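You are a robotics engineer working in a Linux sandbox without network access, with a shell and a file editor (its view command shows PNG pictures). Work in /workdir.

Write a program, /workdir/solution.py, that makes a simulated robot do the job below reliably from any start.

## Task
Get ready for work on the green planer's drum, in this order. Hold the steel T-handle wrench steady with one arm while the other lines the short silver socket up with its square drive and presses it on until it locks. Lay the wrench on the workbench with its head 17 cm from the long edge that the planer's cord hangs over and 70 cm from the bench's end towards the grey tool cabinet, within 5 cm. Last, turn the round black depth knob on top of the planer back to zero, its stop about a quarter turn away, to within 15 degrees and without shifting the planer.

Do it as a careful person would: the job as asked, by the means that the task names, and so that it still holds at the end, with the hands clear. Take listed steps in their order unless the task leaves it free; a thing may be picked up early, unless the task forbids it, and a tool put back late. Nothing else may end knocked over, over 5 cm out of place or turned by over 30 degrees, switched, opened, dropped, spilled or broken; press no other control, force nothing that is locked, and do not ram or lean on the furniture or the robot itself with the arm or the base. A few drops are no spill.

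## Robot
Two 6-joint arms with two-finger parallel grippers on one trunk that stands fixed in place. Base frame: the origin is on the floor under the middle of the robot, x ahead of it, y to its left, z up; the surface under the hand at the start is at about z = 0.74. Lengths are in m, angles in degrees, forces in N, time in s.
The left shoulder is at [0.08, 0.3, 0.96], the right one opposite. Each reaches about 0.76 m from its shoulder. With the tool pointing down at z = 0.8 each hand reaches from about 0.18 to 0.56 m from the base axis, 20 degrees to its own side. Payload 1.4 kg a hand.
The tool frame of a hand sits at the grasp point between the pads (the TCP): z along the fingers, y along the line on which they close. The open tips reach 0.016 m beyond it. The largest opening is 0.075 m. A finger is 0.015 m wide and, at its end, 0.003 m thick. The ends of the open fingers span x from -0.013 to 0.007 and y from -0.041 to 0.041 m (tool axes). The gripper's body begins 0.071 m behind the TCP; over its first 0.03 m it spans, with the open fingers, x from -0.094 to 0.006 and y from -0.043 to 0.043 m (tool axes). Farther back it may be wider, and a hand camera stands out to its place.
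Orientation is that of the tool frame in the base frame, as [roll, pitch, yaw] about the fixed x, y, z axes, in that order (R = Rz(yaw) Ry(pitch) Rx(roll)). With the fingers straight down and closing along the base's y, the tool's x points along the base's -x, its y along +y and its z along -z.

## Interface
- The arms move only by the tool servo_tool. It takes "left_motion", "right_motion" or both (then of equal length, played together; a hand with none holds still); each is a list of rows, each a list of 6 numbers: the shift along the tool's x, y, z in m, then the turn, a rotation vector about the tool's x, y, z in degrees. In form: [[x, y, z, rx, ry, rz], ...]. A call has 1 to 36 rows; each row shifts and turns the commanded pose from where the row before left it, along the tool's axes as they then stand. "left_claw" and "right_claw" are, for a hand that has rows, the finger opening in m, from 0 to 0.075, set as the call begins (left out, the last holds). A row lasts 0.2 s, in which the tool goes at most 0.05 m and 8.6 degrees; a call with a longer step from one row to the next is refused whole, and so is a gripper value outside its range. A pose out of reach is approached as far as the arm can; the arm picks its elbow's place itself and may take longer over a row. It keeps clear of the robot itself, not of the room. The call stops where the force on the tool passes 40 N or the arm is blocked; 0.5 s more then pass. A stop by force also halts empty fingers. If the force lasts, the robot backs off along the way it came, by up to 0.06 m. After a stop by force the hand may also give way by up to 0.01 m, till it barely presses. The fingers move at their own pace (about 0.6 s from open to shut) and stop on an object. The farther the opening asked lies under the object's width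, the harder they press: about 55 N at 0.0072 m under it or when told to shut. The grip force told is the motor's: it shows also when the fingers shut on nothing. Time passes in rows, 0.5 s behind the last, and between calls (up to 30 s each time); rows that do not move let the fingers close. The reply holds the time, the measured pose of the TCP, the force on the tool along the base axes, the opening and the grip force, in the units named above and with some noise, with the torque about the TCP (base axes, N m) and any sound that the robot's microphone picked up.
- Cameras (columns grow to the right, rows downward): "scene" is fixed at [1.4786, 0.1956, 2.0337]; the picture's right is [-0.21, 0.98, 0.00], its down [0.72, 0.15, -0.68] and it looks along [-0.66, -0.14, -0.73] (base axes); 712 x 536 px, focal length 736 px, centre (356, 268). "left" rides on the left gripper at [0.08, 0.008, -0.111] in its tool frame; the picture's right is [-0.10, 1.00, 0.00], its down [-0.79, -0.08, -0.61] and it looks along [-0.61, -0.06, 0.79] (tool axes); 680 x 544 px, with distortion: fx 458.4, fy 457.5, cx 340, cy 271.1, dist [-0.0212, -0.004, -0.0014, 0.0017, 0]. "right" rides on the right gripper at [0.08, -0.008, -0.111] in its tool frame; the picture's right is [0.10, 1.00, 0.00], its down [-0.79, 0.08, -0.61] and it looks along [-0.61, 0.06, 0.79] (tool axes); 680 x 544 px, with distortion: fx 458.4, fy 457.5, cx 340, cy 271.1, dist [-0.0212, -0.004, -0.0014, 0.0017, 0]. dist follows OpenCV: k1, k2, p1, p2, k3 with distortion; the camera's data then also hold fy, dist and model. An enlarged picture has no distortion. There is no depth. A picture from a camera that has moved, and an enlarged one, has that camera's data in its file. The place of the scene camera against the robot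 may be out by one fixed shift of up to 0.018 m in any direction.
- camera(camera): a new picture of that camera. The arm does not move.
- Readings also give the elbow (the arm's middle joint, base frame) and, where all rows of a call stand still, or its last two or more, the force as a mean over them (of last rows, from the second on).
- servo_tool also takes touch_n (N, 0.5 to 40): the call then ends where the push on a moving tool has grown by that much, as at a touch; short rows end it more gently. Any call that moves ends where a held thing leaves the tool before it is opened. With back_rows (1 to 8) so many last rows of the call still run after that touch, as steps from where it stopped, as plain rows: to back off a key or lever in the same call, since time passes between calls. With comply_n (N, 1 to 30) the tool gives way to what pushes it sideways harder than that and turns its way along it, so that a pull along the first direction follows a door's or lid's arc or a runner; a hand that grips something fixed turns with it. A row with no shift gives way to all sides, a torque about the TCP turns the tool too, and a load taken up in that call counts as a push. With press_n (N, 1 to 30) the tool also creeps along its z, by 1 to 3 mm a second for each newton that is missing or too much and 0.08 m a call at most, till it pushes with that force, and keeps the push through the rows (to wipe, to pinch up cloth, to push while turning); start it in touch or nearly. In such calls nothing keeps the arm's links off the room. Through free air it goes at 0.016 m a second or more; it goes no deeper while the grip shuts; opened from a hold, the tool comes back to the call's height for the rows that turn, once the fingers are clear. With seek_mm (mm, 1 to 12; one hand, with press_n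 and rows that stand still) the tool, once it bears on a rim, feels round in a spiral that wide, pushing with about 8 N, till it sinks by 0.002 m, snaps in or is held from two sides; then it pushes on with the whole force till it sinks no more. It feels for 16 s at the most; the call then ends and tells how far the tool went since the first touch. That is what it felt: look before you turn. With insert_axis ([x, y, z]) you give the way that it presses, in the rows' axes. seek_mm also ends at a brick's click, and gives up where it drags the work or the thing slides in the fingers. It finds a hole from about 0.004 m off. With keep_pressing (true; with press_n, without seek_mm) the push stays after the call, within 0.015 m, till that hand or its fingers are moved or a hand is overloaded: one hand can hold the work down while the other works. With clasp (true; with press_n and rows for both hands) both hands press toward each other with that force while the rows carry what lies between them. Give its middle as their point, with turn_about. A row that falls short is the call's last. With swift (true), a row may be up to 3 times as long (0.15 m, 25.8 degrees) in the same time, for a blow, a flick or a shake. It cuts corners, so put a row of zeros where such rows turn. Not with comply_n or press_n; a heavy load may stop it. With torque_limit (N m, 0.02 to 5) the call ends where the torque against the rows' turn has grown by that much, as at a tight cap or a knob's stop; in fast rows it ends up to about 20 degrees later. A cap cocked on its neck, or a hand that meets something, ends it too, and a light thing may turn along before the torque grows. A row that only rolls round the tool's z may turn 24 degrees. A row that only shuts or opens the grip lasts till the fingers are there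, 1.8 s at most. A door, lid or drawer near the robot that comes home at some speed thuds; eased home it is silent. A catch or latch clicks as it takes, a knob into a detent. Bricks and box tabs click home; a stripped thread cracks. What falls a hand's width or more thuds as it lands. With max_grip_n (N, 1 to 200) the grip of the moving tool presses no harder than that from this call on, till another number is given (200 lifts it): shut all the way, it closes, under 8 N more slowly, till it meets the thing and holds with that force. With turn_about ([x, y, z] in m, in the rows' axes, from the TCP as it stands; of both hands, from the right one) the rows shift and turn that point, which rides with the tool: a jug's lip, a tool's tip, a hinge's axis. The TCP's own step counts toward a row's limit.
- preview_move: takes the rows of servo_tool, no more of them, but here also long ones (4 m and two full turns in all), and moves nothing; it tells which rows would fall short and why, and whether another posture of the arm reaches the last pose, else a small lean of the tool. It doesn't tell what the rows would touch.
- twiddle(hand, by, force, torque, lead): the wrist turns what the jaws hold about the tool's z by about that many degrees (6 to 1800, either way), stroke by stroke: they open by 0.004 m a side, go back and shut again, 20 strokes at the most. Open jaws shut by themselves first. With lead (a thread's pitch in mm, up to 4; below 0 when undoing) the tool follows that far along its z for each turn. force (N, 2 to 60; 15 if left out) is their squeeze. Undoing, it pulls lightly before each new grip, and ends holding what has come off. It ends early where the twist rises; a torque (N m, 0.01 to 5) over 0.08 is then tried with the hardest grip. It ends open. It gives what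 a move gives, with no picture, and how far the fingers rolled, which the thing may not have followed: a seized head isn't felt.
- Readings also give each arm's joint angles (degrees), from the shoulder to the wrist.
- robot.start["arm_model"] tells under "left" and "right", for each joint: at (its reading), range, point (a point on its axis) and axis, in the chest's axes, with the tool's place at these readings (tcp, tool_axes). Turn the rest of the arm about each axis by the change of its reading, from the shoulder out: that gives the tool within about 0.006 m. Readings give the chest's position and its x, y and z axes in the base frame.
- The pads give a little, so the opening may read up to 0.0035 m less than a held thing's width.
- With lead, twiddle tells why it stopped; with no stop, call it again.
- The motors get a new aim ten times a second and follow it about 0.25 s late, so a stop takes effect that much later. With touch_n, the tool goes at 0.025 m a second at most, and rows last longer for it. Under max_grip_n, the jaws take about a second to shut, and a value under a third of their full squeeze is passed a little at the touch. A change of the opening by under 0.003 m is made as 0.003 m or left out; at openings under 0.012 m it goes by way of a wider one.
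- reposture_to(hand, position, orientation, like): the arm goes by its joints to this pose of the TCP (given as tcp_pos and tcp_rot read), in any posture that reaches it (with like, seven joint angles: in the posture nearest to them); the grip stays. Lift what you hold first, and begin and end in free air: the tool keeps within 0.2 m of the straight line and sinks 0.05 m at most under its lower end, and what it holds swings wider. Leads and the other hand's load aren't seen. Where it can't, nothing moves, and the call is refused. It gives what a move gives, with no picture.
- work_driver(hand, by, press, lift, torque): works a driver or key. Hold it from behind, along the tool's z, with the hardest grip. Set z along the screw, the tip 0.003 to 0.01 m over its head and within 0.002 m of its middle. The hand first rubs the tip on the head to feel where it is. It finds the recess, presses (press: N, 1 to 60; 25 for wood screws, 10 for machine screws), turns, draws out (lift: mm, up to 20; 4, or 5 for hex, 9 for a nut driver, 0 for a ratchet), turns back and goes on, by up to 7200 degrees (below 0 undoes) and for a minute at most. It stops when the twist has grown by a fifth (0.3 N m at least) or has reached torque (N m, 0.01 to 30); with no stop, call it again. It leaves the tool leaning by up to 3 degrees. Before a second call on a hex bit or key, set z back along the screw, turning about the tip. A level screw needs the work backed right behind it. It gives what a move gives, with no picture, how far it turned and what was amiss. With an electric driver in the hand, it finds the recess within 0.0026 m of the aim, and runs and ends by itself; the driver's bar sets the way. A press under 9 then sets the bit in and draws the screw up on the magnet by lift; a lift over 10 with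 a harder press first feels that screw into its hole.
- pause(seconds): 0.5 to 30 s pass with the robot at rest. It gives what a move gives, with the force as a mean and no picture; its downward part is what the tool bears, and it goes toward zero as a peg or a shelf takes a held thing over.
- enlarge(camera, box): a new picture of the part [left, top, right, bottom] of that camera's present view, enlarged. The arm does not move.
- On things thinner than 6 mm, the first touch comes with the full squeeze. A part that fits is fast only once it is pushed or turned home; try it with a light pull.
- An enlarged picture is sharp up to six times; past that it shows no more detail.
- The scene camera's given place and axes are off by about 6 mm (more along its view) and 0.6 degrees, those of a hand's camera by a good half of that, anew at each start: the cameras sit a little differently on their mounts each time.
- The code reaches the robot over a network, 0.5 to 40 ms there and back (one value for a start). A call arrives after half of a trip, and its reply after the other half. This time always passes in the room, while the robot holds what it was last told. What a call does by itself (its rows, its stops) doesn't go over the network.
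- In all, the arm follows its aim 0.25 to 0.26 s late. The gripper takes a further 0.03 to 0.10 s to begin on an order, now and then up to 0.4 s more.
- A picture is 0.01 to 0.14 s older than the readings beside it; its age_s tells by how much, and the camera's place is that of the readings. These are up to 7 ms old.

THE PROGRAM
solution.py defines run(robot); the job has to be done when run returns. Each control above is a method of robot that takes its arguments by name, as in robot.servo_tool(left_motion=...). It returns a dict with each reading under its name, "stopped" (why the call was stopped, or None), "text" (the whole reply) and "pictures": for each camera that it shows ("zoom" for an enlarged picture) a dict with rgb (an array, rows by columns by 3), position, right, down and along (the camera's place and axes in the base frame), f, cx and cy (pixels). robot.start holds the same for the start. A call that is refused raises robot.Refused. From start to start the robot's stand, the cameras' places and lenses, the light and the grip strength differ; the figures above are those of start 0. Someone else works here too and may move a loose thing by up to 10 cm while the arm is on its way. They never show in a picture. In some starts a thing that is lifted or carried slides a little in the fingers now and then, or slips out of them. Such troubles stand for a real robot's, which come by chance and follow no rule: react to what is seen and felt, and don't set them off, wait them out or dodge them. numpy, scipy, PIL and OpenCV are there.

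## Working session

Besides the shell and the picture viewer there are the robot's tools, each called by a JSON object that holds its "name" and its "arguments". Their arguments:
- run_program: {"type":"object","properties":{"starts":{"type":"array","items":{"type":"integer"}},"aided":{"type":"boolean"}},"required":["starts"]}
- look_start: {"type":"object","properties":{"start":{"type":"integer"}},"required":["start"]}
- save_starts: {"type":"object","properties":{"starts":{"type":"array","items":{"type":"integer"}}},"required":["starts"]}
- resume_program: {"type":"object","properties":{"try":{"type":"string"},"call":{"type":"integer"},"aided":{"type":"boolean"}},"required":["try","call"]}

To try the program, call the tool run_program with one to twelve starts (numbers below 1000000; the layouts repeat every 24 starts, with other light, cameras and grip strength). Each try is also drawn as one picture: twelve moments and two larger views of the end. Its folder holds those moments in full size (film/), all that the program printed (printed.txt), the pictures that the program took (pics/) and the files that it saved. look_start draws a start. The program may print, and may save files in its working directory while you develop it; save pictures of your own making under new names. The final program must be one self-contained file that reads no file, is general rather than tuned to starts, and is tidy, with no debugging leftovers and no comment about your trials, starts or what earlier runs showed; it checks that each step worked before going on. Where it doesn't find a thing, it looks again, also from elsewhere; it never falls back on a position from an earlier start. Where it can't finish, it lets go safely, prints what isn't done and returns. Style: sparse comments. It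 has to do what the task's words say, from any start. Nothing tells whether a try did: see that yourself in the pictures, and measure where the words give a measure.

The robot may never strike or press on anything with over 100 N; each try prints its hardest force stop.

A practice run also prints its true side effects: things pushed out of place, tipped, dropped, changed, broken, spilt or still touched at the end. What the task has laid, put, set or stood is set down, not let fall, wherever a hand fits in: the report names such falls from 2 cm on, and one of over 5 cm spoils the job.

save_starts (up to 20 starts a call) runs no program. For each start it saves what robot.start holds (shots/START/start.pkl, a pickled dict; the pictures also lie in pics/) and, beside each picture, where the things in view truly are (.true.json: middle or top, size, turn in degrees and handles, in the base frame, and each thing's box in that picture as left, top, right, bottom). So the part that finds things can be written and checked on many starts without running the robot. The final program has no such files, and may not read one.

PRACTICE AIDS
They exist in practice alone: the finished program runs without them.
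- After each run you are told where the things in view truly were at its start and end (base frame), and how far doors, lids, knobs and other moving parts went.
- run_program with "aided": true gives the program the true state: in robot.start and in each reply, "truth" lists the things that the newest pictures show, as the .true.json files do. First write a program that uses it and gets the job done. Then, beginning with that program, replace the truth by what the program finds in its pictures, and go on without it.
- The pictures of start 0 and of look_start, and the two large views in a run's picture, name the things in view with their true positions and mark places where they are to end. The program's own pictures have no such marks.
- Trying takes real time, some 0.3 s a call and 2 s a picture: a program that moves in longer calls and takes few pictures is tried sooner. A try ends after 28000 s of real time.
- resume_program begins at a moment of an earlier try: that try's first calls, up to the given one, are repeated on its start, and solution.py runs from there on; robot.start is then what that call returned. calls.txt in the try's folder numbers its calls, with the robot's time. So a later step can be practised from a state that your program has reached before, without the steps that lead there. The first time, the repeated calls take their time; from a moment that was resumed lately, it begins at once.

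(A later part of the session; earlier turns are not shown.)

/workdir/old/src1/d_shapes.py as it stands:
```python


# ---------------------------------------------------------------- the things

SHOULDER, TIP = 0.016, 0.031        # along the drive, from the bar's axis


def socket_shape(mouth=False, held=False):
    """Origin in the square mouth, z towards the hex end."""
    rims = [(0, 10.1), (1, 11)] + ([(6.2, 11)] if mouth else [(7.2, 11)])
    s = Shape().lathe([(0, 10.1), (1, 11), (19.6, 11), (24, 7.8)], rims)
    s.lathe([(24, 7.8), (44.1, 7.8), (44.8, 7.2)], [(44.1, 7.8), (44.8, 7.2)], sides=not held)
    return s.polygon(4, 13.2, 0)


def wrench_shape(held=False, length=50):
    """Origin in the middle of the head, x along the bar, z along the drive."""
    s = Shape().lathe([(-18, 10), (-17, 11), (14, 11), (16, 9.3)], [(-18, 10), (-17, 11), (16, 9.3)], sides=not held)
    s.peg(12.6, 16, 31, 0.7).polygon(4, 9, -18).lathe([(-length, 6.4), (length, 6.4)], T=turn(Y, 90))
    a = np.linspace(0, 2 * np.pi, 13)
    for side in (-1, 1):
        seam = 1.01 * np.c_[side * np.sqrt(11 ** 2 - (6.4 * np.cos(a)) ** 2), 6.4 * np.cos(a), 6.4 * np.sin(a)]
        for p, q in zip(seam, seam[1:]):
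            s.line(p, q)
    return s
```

View /workdir/view/a.png

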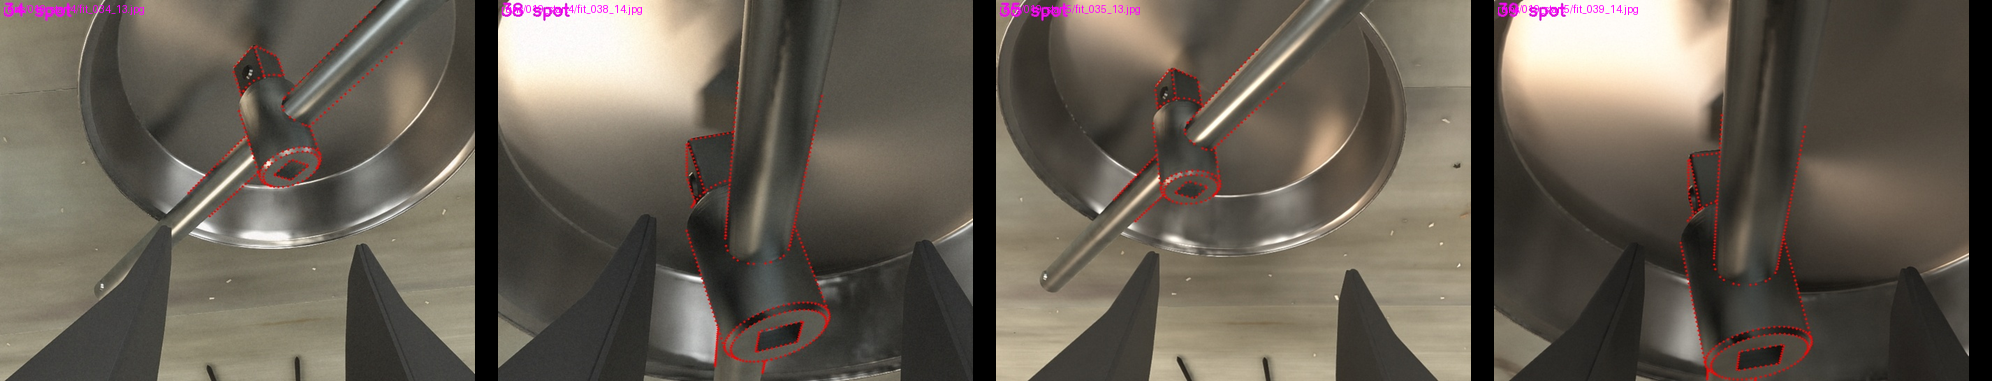

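```bash
cd /workdir; ls; wc -l src/*; cat mk.sh; cat src/a_geom.py src/b_body.py
```

```text
__pycache__
cal.py
chk.py
dev.py
f1.py
f2.py
f3.py
f4.py
g1.py
g2.py
g3.py
g4.py
g5.py
g6.py
g7.py
g8.py
g9.py
h1.py
h2.py
h3.py
h4.py
j1.py
k1.py
k2.py
k3.py
k4.py
k5.py
k6.py
lg.py
mk.sh
mont.py
old
pics
runs
s1.py
s2.py
s3.py
s4.py
s5.py
shots
solution.py
src
start0
view
  125 src/a_geom.py
  139 src/b_body.py
  277 src/c_vision.py
   46 src/d_shapes.py
   88 src/dev_log.py
  102 src/e_bench.py
  313 src/f_job.py
   12 src/x_exp1.py
   19 src/x_exp2.py
   15 src/x_main.py
   65 src/x_res.py
 1201 total
cd /workdir; cat src/a_geom.py src/b_body.py src/c_vision.py src/d_shapes.py src/e_bench.py src/f_job.py src/dev_log.py src/${1:-x_main}.py > solution.py; python -m py_compile solution.py
import cv2
import numpy as np
from scipy.ndimage import gaussian_filter1d, maximum_filter, uniform_filter1d
from scipy.spatial import ConvexHull
from scipy.spatial.transform import Rotation

X, Y, Z = np.eye(3)
RAD = np.pi / 180
SIDE = {"left": 1, "right": -1}
OTHER = {"left": "right", "right": "left"}


# ---------------------------------------------------------------- geometry

def unit(v):
    v = np.asarray(v, float)
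    return v / (np.linalg.norm(v, axis=-1, keepdims=True) + 1e-12)


def pose(R=np.eye(3), p=(0, 0, 0)):
    T = np.eye(4)
    T[:3, :3], T[:3, 3] = R, p
    return T


def shift(*p):
    return pose(p=p if len(p) == 3 else p[0])


def turn(axis, degrees):
    return pose(cv2.Rodrigues(unit(axis) * degrees * RAD)[0])


def inv(T):
    return pose(T[:3, :3].T, -T[:3, :3].T @ T[:3, 3])


def apply(T, points):
    return np.asarray(points, float) @ T[:3, :3].T + T[:3, 3]


def frame(p, z, x):
    z = unit(z)
    x = unit(x - z * (x @ z))
    return pose(np.c_[x, np.cross(z, x), z], p)


def rotvec(T):
    return Rotation.from_matrix(T[:3, :3]).as_rotvec() / RAD


def twist(T):
    """Shift in m and rotation vector in degrees."""
    return np.r_[T[:3, 3], rotvec(T)]


def untwist(v):
    return pose(cv2.Rodrigues(np.asarray(v[3:6], float) * RAD)[0], v[:3])


def gap(A, B):
    v = twist(inv(A) @ B)
    return np.linalg.norm(v[:3]), np.linalg.norm(v[3:])


def blend(A, B, t):
    return A @ untwist(t * twist(inv(A) @ B))


def wrap(angle, period=360):
    return (angle + period / 2) % period - period / 2


def heading(v):
    return np.arctan2(v[1], v[0]) / RAD


def level(degrees):
    return np.array([np.cos(degrees * RAD), np.sin(degrees * RAD), 0])


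# ---------------------------------------------------------------- arm kinematics

UPPER, FORE, FORE_BEND, LINK = 0.264, 0.2523, 13.75, 0.074
WRIST_TO_TCP = np.array([0.0442, 0, 0.1665])
Q_LOW = np.array([-148, -88, 20, -88, -88, -118])
Q_HIGH = np.array([148, 118, 175, 88, 88, 118])


def arm_root(hand):
    return np.array([0.06, 0.3 * SIDE[hand], 0.96])


def arm_chain(hand, q):
    """Tool pose, a point on each joint's axis, and the axes."""
    out, across = level(q[0]), level(q[0] + 90)
    points = [arm_root(hand), arm_root(hand) + 0.02 * out]
    pitch = q[1] + q[2] + q[3]
    for length, a in ((UPPER, q[1]), (FORE, q[1] + q[2] - FORE_BEND), (LINK, pitch)):
        points.append(points[-1] + length * (np.sin(a * RAD) * out + np.cos(a * RAD) * Z))
    wrist = shift(points[-1]) @ turn(Z, q[0]) @ turn(Y, pitch) @ turn(X, q[4])
    axes = [Z, across, across, across, wrist[:3, 0], wrist[:3, 2]]
    return wrist @ turn(Z, q[5]) @ shift(WRIST_TO_TCP), np.array(points + points[-1:]), np.array(axes)


def joints_for(hand, T):
    """Joint angles for a tool pose, and the degrees left to the nearest limit."""
    w = apply(T, -WRIST_TO_TCP) - arm_root(hand)
    yaw = heading(w)
    M = turn(Z, -yaw)[:3, :3] @ T[:3, :3]
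    pitch = np.arctan2(M[0, 2], M[2, 2]) % (2 * np.pi)
    r = np.hypot(w[0], w[1]) - 0.02 - LINK * np.sin(pitch)
    h = w[2] - LINK * np.cos(pitch)
    span = np.hypot(r, h)
    bend = np.arccos(np.clip((span ** 2 - UPPER ** 2 - FORE ** 2) / (2 * UPPER * FORE), -1, 1))
    lift = np.arctan2(r, h) - np.arctan2(FORE * np.sin(bend), UPPER + FORE * np.cos(bend))
    q = np.array([0, lift, bend, pitch - lift - bend, -np.arcsin(np.clip(M[1, 2], -1, 1)),
                  np.arctan2(M[1, 0], M[1, 1])]) / RAD + [yaw, 0, FORE_BEND, -FORE_BEND, 0, 0]
    spare = min((q - Q_LOW).min(), (Q_HIGH - q).min()) - 1000 * max(0, span - UPPER - FORE)
    return q, spare


def tool_pose(reply, hand):
    R = Rotation.from_euler("xyz", reply[hand + "_tcp_rot"], degrees=True).as_matrix()
    return pose(R, reply[hand + "_tcp_pos"])


# ---------------------------------------------------------------- moving

STIFFNESS = np.array([80, 80, 80, 20, 20, 10]) * RAD    # N m per degree
STICTION = np.array([0.25, 0.85, 0.55, 0.5, 0.3, 0.3])  # degrees by which a joint trails its aim
OPEN = 0.075


class Trouble(Exception):
    pass


def eased(n):
    t = np.arange(1, n + 1) / n
    return t * t * (3 - 2 * t)


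def yielding(hand, q, force, point):
    """Degrees by which the joints' aims must lead so that a point of the tool exerts a force."""
    T, points, axes = arm_chain(hand, q)
    return (axes * np.cross(apply(T, point) - points, force)).sum(1) / STIFFNESS


def rows_for(A, B, pace):
    distance, angle = gap(A, B)
    return int(3 + 2 * min(distance / 0.01, 1) + max(distance / 0.03, angle / 5.5) / pace)


class Body:
    """Both arms. Their soft joints rest off their aims, so the aims lead the wanted poses by friction and load."""

    def __init__(self, robot):
        self.robot, self.reply = robot, robot.start
        self.aim = {h: self.tool(h) for h in SIDE}
        self.want, self.home = dict(self.aim), dict(self.aim)
        self.rest = {h: self.joints(h) for h in SIDE}
        self.trim = {h: np.zeros(6) for h in SIDE}
        self.lead = {h: np.zeros(6) for h in SIDE}
        self.load = {h: (0, np.zeros(3)) for h in SIDE}
        self.heard = ""
        self.views = {c: View(p) for c, p in robot.start["pictures"].items()}
        self.mount = {h: inv(self.tool(h)) @ self.views[h].T for h in SIDE}

    def tool(self, hand):
        return tool_pose(self.reply, hand)

    def joints(self, hand):
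        return joints_for(hand, self.tool(hand))[0]

    def width(self, hand):
        return self.reply[hand + "_grip_width"]

    def play(self, aims, **options):
        """Runs the hands through equally long lists of joint aims."""
        poses = {h: [self.aim[h]] + [arm_chain(h, q)[0] for q in path] for h, path in aims.items()}
        rows = {h: [] for h in aims}
        for i in range(len(next(iter(aims.values())))):
            n = 1 + int(max(np.max(np.divide(gap(p[i], p[i + 1]), (0.049, 8.5))) for p in poses.values()))
            for h, p in poses.items():
                parts = [blend(p[i], p[i + 1], k / n) for k in range(n + 1)]
                rows[h] += [twist(inv(a) @ b).tolist() for a, b in zip(parts, parts[1:])]
        for i in range(0, len(next(iter(rows.values()))), 36):
            self.reply = self.robot.servo_tool(**{h + "_motion": r[i:i + 36] for h, r in rows.items()}, **options)
            self.heard += str(self.reply.get("heard") or "")
            if self.reply["stopped"]:
                for h in aims:
                    self.aim[h] = self.want[h] = self.tool(h)
                    self.rest[h] = self.joints(h)
                raise Trouble("a move was stopped: " + str(self.reply["stopped"]))
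        self.aim.update({h: p[-1] for h, p in poses.items()})

    def follow(self, paths, pushes=None, **options):
        """Takes the hands through equally long lists of poses. pushes: for each pose, a force and its tool point."""
        aims = {}
        for h, path in paths.items():
            aims[h] = []
            weight, centre = self.load[h]
            for i, T in enumerate(path):
                q, spare = joints_for(h, T)
                if spare < 0:
                    raise Trouble("a pose is out of reach")
                q = q + self.trim[h] + yielding(h, q, weight * Z, centre) + (yielding(h, q, *pushes[h][i]) if pushes else 0)
                self.lead[h] = np.clip(self.lead[h] + (q - self.rest[h]) / 0.1, -1, 1)
                self.rest[h] = q
                aims[h].append(q + STICTION * self.lead[h])
            aims[h] += [aims[h][-1], self.rest[h] + STICTION * self.lead[h] / 2]
            self.want[h] = path[-1]
        self.play(aims, **options)

    def move(self, hand, *poses, pace=1.0, claw=None, about=np.eye(4)):
        """Straight moves of a frame that rides with the tool; poses are those of the tool."""
        path, last = [], self.want[hand]
        for T in poses:
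            path += [blend(last @ about, T @ about, t) @ inv(about) for t in eased(rows_for(last, T, pace))]
            last = T
        self.follow({hand: path}, **({} if claw is None else {hand + "_claw": claw}))

    def swing(self, hand, T, claw=None):
        """A move by the joints, for large turns of the wrist."""
        a, b = joints_for(hand, self.want[hand])[0], joints_for(hand, T)[0]
        n = max(rows_for(self.want[hand], T, 1.0), int(np.abs(b - a).max() / 6))
        path = [arm_chain(hand, a + t * (b - a))[0] for t in eased(n)]
        self.follow({hand: path}, **({} if claw is None else {hand + "_claw": claw}))

    def settle(self, hand):
        """Trims the aims until the free hand rests where it is wanted."""
        for _ in range(2):
            distance, angle = gap(self.tool(hand), self.want[hand])
            if distance < 0.0025 and angle < 1.2:
                break
            self.trim[hand] += 0.7 * np.clip(joints_for(hand, self.want[hand])[0] - self.joints(hand), -2, 2)
            self.follow({hand: [self.want[hand]] * 2})

    def claw(self, hand, width, force=200):
        self.play({hand: [joints_for(hand, self.aim[hand])[0]] * 5}, max_grip_n=force, **{hand + "_claw": width})

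    def lower(self, hand, T):
        """Goes down to about pose T, until the bench bears what the hand holds."""
        for depth in np.arange(-0.004, 0.035, 0.006):
            self.move(hand, shift(0, 0, -depth) @ T, pace=0.4)
            if self.tool(hand)[2, 3] - self.want[hand][2, 3] > 0.004:
                return
        raise Trouble("the bench was not felt")

    def camera_pose(self, camera):
        return self.tool(camera) @ self.mount[camera] if camera in SIDE else self.views[camera].T

    def look(self, camera, points, margin):
        """An enlarged view that holds the points, with a margin in m around them."""
        whole = self.views[camera]
        whole.T = self.camera_pose(camera)
        pixels = whole.project(points)
        r = margin * whole.f / np.linalg.norm(np.asarray(points) - whole.T[:3, 3], axis=1, keepdims=True)
        low, high = (pixels - r).min(0), (pixels + r).max(0)
        half = np.clip(((high - low) / whole.size).max(), 1 / 6, 1) * whole.size / 2
        middle = np.clip((low + high) / 2, half, whole.size - half)
        box = np.r_[middle - half, middle + half].round().astype(int).tolist()
        return View(self.robot.enlarge(camera=camera, box=box)["pictures"]["zoom"])
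```

```bash
cd /workdir; cat src/c_vision.py src/d_shapes.py
```

```text
# ---------------------------------------------------------------- edge models

MM = 0.001


def hull(points):
    return np.unique(ConvexHull(points).equations.round(6), axis=0)


def moved_hull(T, planes):
    normals = planes[:, :3] @ T[:3, :3].T
    return np.c_[normals, planes[:, 3] - normals @ T[:3, 3]]


def hidden(points, eye, hulls):
    out = np.zeros(len(points), bool)
    for planes in hulls:
        depth = -(points @ planes[:, :3].T + planes[:, 3] + 0.00008)
        rate = (eye - points) @ planes[:, :3].T
        t = depth / np.where(abs(rate) < 1e-12, 1e-12, rate)
        enter = np.where(rate < 0, t, 0).max(1)
        out |= np.maximum(enter, 0) < np.minimum(np.where(rate >= 0, t, 1).min(1), 1)
    return out


class Shape:
    """Outline and crease edges of a rigid thing. Sizes are given in mm."""

    def __init__(self):
        self.cones, self.rings, self.lines, self.fillets, self.hulls = [], [], [], [], []

    def lathe(self, profile, rims=(), T=np.eye(4), sides=True):
        """A convex body of revolution from (z, radius) pairs."""
        profile = np.array(profile) * MM
        self.cones += [(T, a, b) for a, b in zip(profile, profile[1:]) if sides]
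        self.rings += [(T, z * MM, r * MM) for z, r in rims]
        a = np.arange(32) * np.pi / 16
        self.hulls.append(hull(apply(T, [(r * np.cos(t), r * np.sin(t), z) for z, r in profile for t in a])))
        return self

    def line(self, a, b):
        self.lines.append((np.array(a) * MM, np.array(b) * MM))
        return self

    def polygon(self, sides, across, z, start=0):
        r = across / 2 / np.cos(np.pi / sides)
        corners = [r * level(start + (i + 0.5) * 360 / sides) + z * Z for i in range(sides + 1)]
        for a, b in zip(corners, corners[1:]):
            self.line(a, b)
        return self

    def peg(self, across, z0, z1, rounding):
        """A square peg with rounded edges."""
        h, r, corners = (across / 2 - rounding) * MM, rounding * MM, []
        for a in range(0, 360, 90):
            u, v = level(a), level(a + 90)
            foot, tip = h * (u + v) + z0 * MM * Z, h * (u + v) + (z1 * MM - r) * Z
            self.fillets += [(foot, tip, u, v, r), (tip - 2 * h * v, tip, u, Z, r)]
            corners += [foot + r * u, foot + r * v, tip + r * u, tip + r * v, tip + r * Z]
        self.hulls.append(hull(corners))
        return self.polygon(4, across, z0)

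    def edges(self, eye, spacing, covers=()):
        """Points and directions along the edges that show from the eye."""
        points, tangents, lines = [], [], list(self.lines)
        for T, (z0, r0), (z1, r1) in self.cones:
            c = (eye - T[:3, 3]) @ T[:3, :3]
            k = (r0 + (r1 - r0) / (z1 - z0) * (c[2] - z0)) / np.hypot(c[0], c[1])
            if abs(k) < 0.95:
                for side in (-1, 1):
                    u = level(heading(c) + side * np.arccos(k) / RAD)
                    lines.append(apply(T, [r0 * u + z0 * Z, r1 * u + z1 * Z]))
        for a, b, u, v, r in self.fillets:
            n = unit(np.cross(b - a, eye - a))
            n = n * np.sign(n @ (u + v)) if (n @ u) * (n @ v) > 0 else unit(u + v)
            lines.append((a + r * n, b + r * n))
        for a, b in lines:
            n = int(np.linalg.norm(b - a) / spacing + 0.3)
            points.append(a + (b - a) * ((np.arange(n) + 0.5) / max(n, 1))[:, None])
            tangents.append(np.tile(unit(b - a), (n, 1)))
        for T, z, r in self.rings:
            a = np.linspace(0, 2 * np.pi, max(12, int(2 * np.pi * r / spacing)), endpoint=False)
            points.append(apply(T, np.c_[r * np.cos(a), r * np.sin(a), 0 * a + z]))
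            tangents.append(np.c_[-np.sin(a), np.cos(a), 0 * a] @ T[:3, :3].T)
        points, tangents = np.vstack(points), np.vstack(tangents)
        facing = np.linalg.norm(np.cross(tangents, unit(eye - points)), axis=1)
        keep = ~hidden(points, eye, self.hulls + list(covers)) & (facing > 0.3)
        return points[keep], tangents[keep]


# ---------------------------------------------------------------- pictures and model fitting

BINS = 12


class View:
    """An undistorted picture with its camera's pose."""

    def __init__(self, picture, correction=np.eye(4)):
        self.f, self.centre = picture["f"], np.array([picture["cx"], picture["cy"]]) - 0.5
        self.T = frame(picture["position"], picture["along"], np.array(picture["right"])) @ correction
        self.rgb = np.ascontiguousarray(picture["rgb"], np.uint8)
        self.size = np.array(self.rgb.shape[1::-1])
        mix = np.array([[0.3, 0.55, 0.15], [0.6, -0.6, 0], [0.3, 0.3, -0.6]], np.float32)
        self.tones = cv2.transform(22 * np.sqrt(self.rgb.astype(np.float32) + 8), mix)
        self.covers, self.blurred, self.maps = [], {}, {}

    def project(self, points):
        c = (np.asarray(points) - self.T[:3, 3]) @ self.T[:3, :3]
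        return self.f * c[..., :2] / np.maximum(c[..., 2:], 1e-3) + self.centre

    def ray(self, pixel):
        return self.T[:3, :3] @ unit(np.r_[(np.asarray(pixel) - self.centre) / self.f, 1])

    def on_level(self, pixel, z):
        ray = self.ray(pixel)
        return self.T[:3, 3] + ray * (z - self.T[2, 3]) / ray[2]

    def holds(self, pixels, border=0):
        return np.all((pixels > border) & (pixels < self.size - 1 - border), axis=-1)

    def sample(self, image, pixels):
        p = np.asarray(pixels, np.float32)
        flat = p.reshape(len(p), -1, 2)
        out = cv2.remap(image, flat[..., 0], flat[..., 1], cv2.INTER_LINEAR, borderMode=cv2.BORDER_REPLICATE)
        return out.reshape(p.shape[:-1] + image.shape[2:])

    def smooth(self, step):
        """The picture at a coarser scale, and the slope that its grain alone makes."""
        if step not in self.blurred:
            image = cv2.GaussianBlur(self.tones, (0, 0), 0.7 * step)
            slope = np.linalg.norm(image[::3, 2 * step::3] - image[::3, :-2 * step:3], axis=2) / 2
            self.blurred[step] = image, np.percentile(slope, 35) + 0.15
        return self.blurred[step]

    def strength(self, pixels, normals, reach, step, length):
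        """How clearly an edge runs across each normal, from -reach to reach steps along it."""
        image, grain = self.smooth(step)
        along = normals[:, ::-1] * [1, -1]
        across = np.arange(-reach - 5, reach + 6) * step
        grid = (pixels[:, None, None] + across[:, None, None] * normals[:, None, None]
                + np.linspace(-0.5, 0.5, 7)[:, None] * length * along[:, None, None])
        line = self.sample(image, grid).mean(2)
        slope = np.linalg.norm(line[:, 2:] - line[:, :-2], axis=2) / 2
        peak = np.maximum(slope - uniform_filter1d(slope, 9, axis=1) - 0.3 * grain, 0)
        top = maximum_filter(peak, (1, 5))
        return (peak / (top + 1.5 * grain))[:, 4:-4]

    def directions(self, step):
        """Maps, one for each direction, of how near an edge is."""
        if step not in self.maps:
            image, grain = self.smooth(step)
            small = image[::step, ::step]
            gx, gy = (cv2.Sobel(small, cv2.CV_32F, a, 1 - a) / 8 for a in (1, 0))
            xx, yy, xy = (gx * gx).sum(2), (gy * gy).sum(2), (gx * gy).sum(2)
            slope = np.sqrt(xx + yy)
            peak = np.maximum(slope - 0.9 * cv2.blur(slope, (5, 5)) - 0.3 * grain, 0)
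            peak = peak / (peak + 1.5 * grain)
            angle = np.arctan2(2 * xy, xx - yy) / 2 / RAD
            maps = []
            for i in range(BINS):
                m = peak * np.exp(-(wrap(angle - i * 180 / BINS, 180) / 16) ** 2)
                m = cv2.GaussianBlur(cv2.dilate(m.astype(np.float32), np.ones((3, 3))), (0, 0), 0.8)
                maps.append(m - 0.6 * cv2.blur(m, (21, 21)))
            self.maps[step] = np.array(maps)
        return self.maps[step]

    def outline(self, shape, T, spacing):
        """Edge points of a shape at pose T: in its frame, in the picture, and their normals there."""
        back = inv(T)
        eye = apply(back, self.T[:3, 3])
        pitch = spacing * np.linalg.norm(eye) / self.f
        points, tangents = shape.edges(eye, pitch, [moved_hull(back, c) for c in self.covers])
        pixels = self.project(apply(T, points))
        along = unit(self.project(apply(T, points + 1e-4 * tangents)) - pixels)
        return points, pixels, along[:, ::-1] * [1, -1]


def scan(view, shape, poses, reach, step, spacing, count, upright=False):
    """Slides each pose across the picture by up to reach (m); gives the best matches with their scores."""
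    maps, found = view.directions(step), []
    for T in poses:
        centre = view.project(T[:3, 3])
        distance = np.linalg.norm(T[:3, 3] - view.T[:3, 3])
        r = int(reach * view.f / distance / step) + 1
        _, pixels, normals = view.outline(shape, T, spacing)
        near = view.holds(pixels, -r * step)
        if near.sum() < 8:
            continue
        total = np.zeros((2 * r + 1, 2 * r + 1), np.float32)
        bins = np.round(np.arctan2(normals[:, 1], normals[:, 0]) * BINS / np.pi).astype(int) % BINS
        for (u, v), b in zip(np.round(pixels[near] / step).astype(int) - r, bins[near]):
            part = maps[b, max(v, 0):max(v + 2 * r + 1, 0), max(u, 0):max(u + 2 * r + 1, 0)]
            total[max(-v, 0):max(-v, 0) + part.shape[0], max(-u, 0):max(-u, 0) + part.shape[1]] += part
        rows, columns = np.nonzero(total == cv2.dilate(total, np.ones((5, 5))))
        for i in np.argsort(-total[rows, columns])[:3]:
            spot = centre + step * np.array([columns[i] - r, rows[i] - r])
            place = view.on_level(spot, T[2, 3]) if upright else view.T[:3, 3] + distance * view.ray(spot)
            found.append((total[rows[i], columns[i]] / near.sum(), pose(T[:3, :3], place)))
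    best = []
    for score, T in sorted(found, key=lambda f: -f[0]):
        apart = [np.abs(view.project(apply(T, 0.015 * np.eye(3))) - view.project(apply(U, 0.015 * np.eye(3)))).max()
                 for _, U in best]
        if min(apart, default=np.inf) > 3 * step:
            best.append((score, T))
        if len(best) == count:
            break
    return best


def edge_terms(view, shape, T, spacing, reach, step):
    """Edge strengths near the shape's outline, and how a small change of pose moves along them."""
    points, pixels, normals = view.outline(shape, T, spacing)
    seen = view.holds(pixels, 3)
    points, pixels, normals = points[seen], pixels[seen], normals[seen]
    if len(points) < 8:
        return np.zeros((8, 6)), np.zeros((8, 2 * reach + 1)), np.zeros((8, 2))
    c = apply(inv(view.T) @ T, points)
    pull = view.f / c[:, 2:] * np.c_[normals, -(normals * c[:, :2]).sum(1) / c[:, 2]] @ (inv(view.T) @ T)[:3, :3]
    J = np.c_[pull, np.cross(points, pull) * RAD] / step
    return J, view.strength(pixels, normals, reach, step, spacing), pixels


class Fit:
    def __init__(self, T, score, information):
        self.T, self.score, self.information = T, score, information


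def refine(view, shape, T, prior, spread, spacing=14, steps=(3, 2, 1)):
    """Pulls a pose onto the picture's edges. spread: the prior's deviation along and about the shape's axes."""
    rng, spread = np.random.default_rng(0), np.asarray(spread, float)
    for step in steps:
        J, strength, _ = edge_terms(view, shape, T, spacing, 7, step)
        offset = twist(inv(prior) @ T)
        root = np.linalg.cholesky(np.linalg.inv(J.T @ J / len(J) / 1.2 ** 2 + np.diag(spread ** -2)))
        best, rows = np.zeros(6), np.arange(len(J))
        for size, blur in ((1.0, 1.0), (0.6, 0.8), (0.35, 0.6), (0.2, 0.5), (0.1, 0.5)):
            table = np.pad(gaussian_filter1d(strength, blur, axis=1), ((0, 0), (1, 2)))
            trials = best + np.r_[np.zeros((1, 6)), size * rng.standard_normal((400, 6)) @ root.T]
            at = np.clip(trials @ J.T + 8, 0, 16)
            i = at.astype(int)
            value = (table[rows, i] * (i + 1 - at) + table[rows, i + 1] * (at - i)).mean(1)
            value -= 0.004 * (((offset + trials) / spread) ** 2).sum(1)
            best = trials[np.argsort(-value)[:6]].mean(0)
        T = T @ untwist(best)
    for _ in range(4):
        J, strength, _ = edge_terms(view, shape, T, spacing, 3, steps[-1])
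        rows = np.arange(len(J))
        i = 1 + (strength * np.exp(-np.arange(-3, 4) ** 2 / 10))[:, 1:-1].argmax(1)
        a, b, c = (strength[rows, i + k] for k in (-1, 0, 1))
        miss = i - 3 + np.clip((c - a) / (2 * np.maximum(2 * b - a - c, 1e-3)), -1, 1)
        weight = b ** 2 / (1 + (miss / 0.8) ** 2)
        information = (J.T * weight) @ J
        offset = twist(inv(prior) @ T)
        T = T @ untwist(np.linalg.solve(information + np.diag(spread ** -2),
                                        (J.T * weight) @ miss - offset / spread ** 2))
    score = np.mean(b * np.exp(-miss ** 2 / 2)) - 0.004 * ((offset / spread) ** 2).sum()
    return Fit(T, score, information)


def search(view, shape, guess, reach, spread, turns=(np.eye(4),), scales=(1,)):
    """The best fit within reach (m) of a guess, also trying it turned, and nearer or farther."""
    eye = view.T[:3, 3]
    step = int(np.clip(0.5 * MM * view.f / np.linalg.norm(guess[:3, 3] - eye), 2, 6))
    poses = [pose((guess @ T)[:3, :3], eye + s * (guess[:3, 3] - eye)) for T in turns for s in scales]
    best = Fit(guess, 0, np.zeros((6, 6)))
    for score, T in scan(view, shape, poses, reach, step, 3 * step, 8):
        fit = refine(view, shape, T, pose(guess[:3, :3], T[:3, 3]), spread, 3 * step, (step, 2, 1))
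        fit.score = (fit.score + score) / 2
        best = max(best, fit, key=lambda f: f.score)
    return best


def tilts(about_x, about_y=(0,), about_z=(0,)):
    return [turn(X, a) @ turn(Y, b) @ turn(Z, c) for a in about_x for b in about_y for c in about_z]


# ---------------------------------------------------------------- the things

BENCH = 0.74
SEAT, TIP = 0.016, 0.031            # along the drive, from the bar's axis
BAR, DISH_RIM, DISH_HEIGHT, KNOB_HEIGHT = 0.125, 0.074, 0.042, 0.096


def socket_shape(mouth=False, held=False):
    """Origin in the square mouth, z towards the hex end."""
    s = Shape().lathe([(0, 9.85), (1, 10.78), (19.3, 10.78), (23.6, 7.68)],
                      [(0, 9.85), (1, 10.78), (6.03 if mouth else 7.13, 10.78)])
    s.lathe([(23.6, 7.68), (43.4, 7.68), (44, 7.06)], [(43.4, 7.68), (44, 7.06)], sides=not held)
    return s.polygon(4, 12.97, 0)


def wrench_shape(held=False, length=50):
    """Origin in the middle of the head, x along the bar, z along the drive."""
    s = Shape().lathe([(-17, 10), (-16, 11), (14, 11), (16, 9.3)], [(-17, 10), (-16, 11), (16, 9.3)], sides=not held)
    s.peg(12.6, 16, 31, 0.7).polygon(4, 9, -17).lathe([(-length, 6.4), (length, 6.4)], T=turn(Y, 90))
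    a = np.linspace(0, 2 * np.pi, 13)
    for side in (-1, 1):
        seam = 1.01 * np.c_[side * np.sqrt(11 ** 2 - (6.4 * np.cos(a)) ** 2), 6.4 * np.cos(a), 6.4 * np.sin(a)]
        for p, q in zip(seam, seam[1:]):
            s.line(p, q)
    return s


def bar_shape():
    ends = [(-BAR / MM, 6.4), (BAR / MM, 6.4)]
    return Shape().lathe(ends, ends, T=turn(Y, 90))


def dish_shape():
    """Origin in the middle of the rim."""
    s = Shape()
    s.rings += [(np.eye(4), 0, DISH_RIM), (np.eye(4), 0, DISH_RIM - 0.002)]
    return s


def knob_shape():
    """Origin in the middle of the top face."""
    s = Shape().lathe([(-22.2, 13.8), (-14.9, 23.6), (-1.9, 23.6), (0, 22.4)], [(0, 22.4), (-1.9, 23.6), (-14.9, 23.6)])
    s.lathe([(-34.8, 13.8), (-22.2, 13.8)], [(-34.8, 13.8)])
    return s.lathe([(-45.6, 21.1), (-37.6, 21.1), (-34.8, 13.8)], [(-37.6, 21.1), (-45.6, 21.1)])
```

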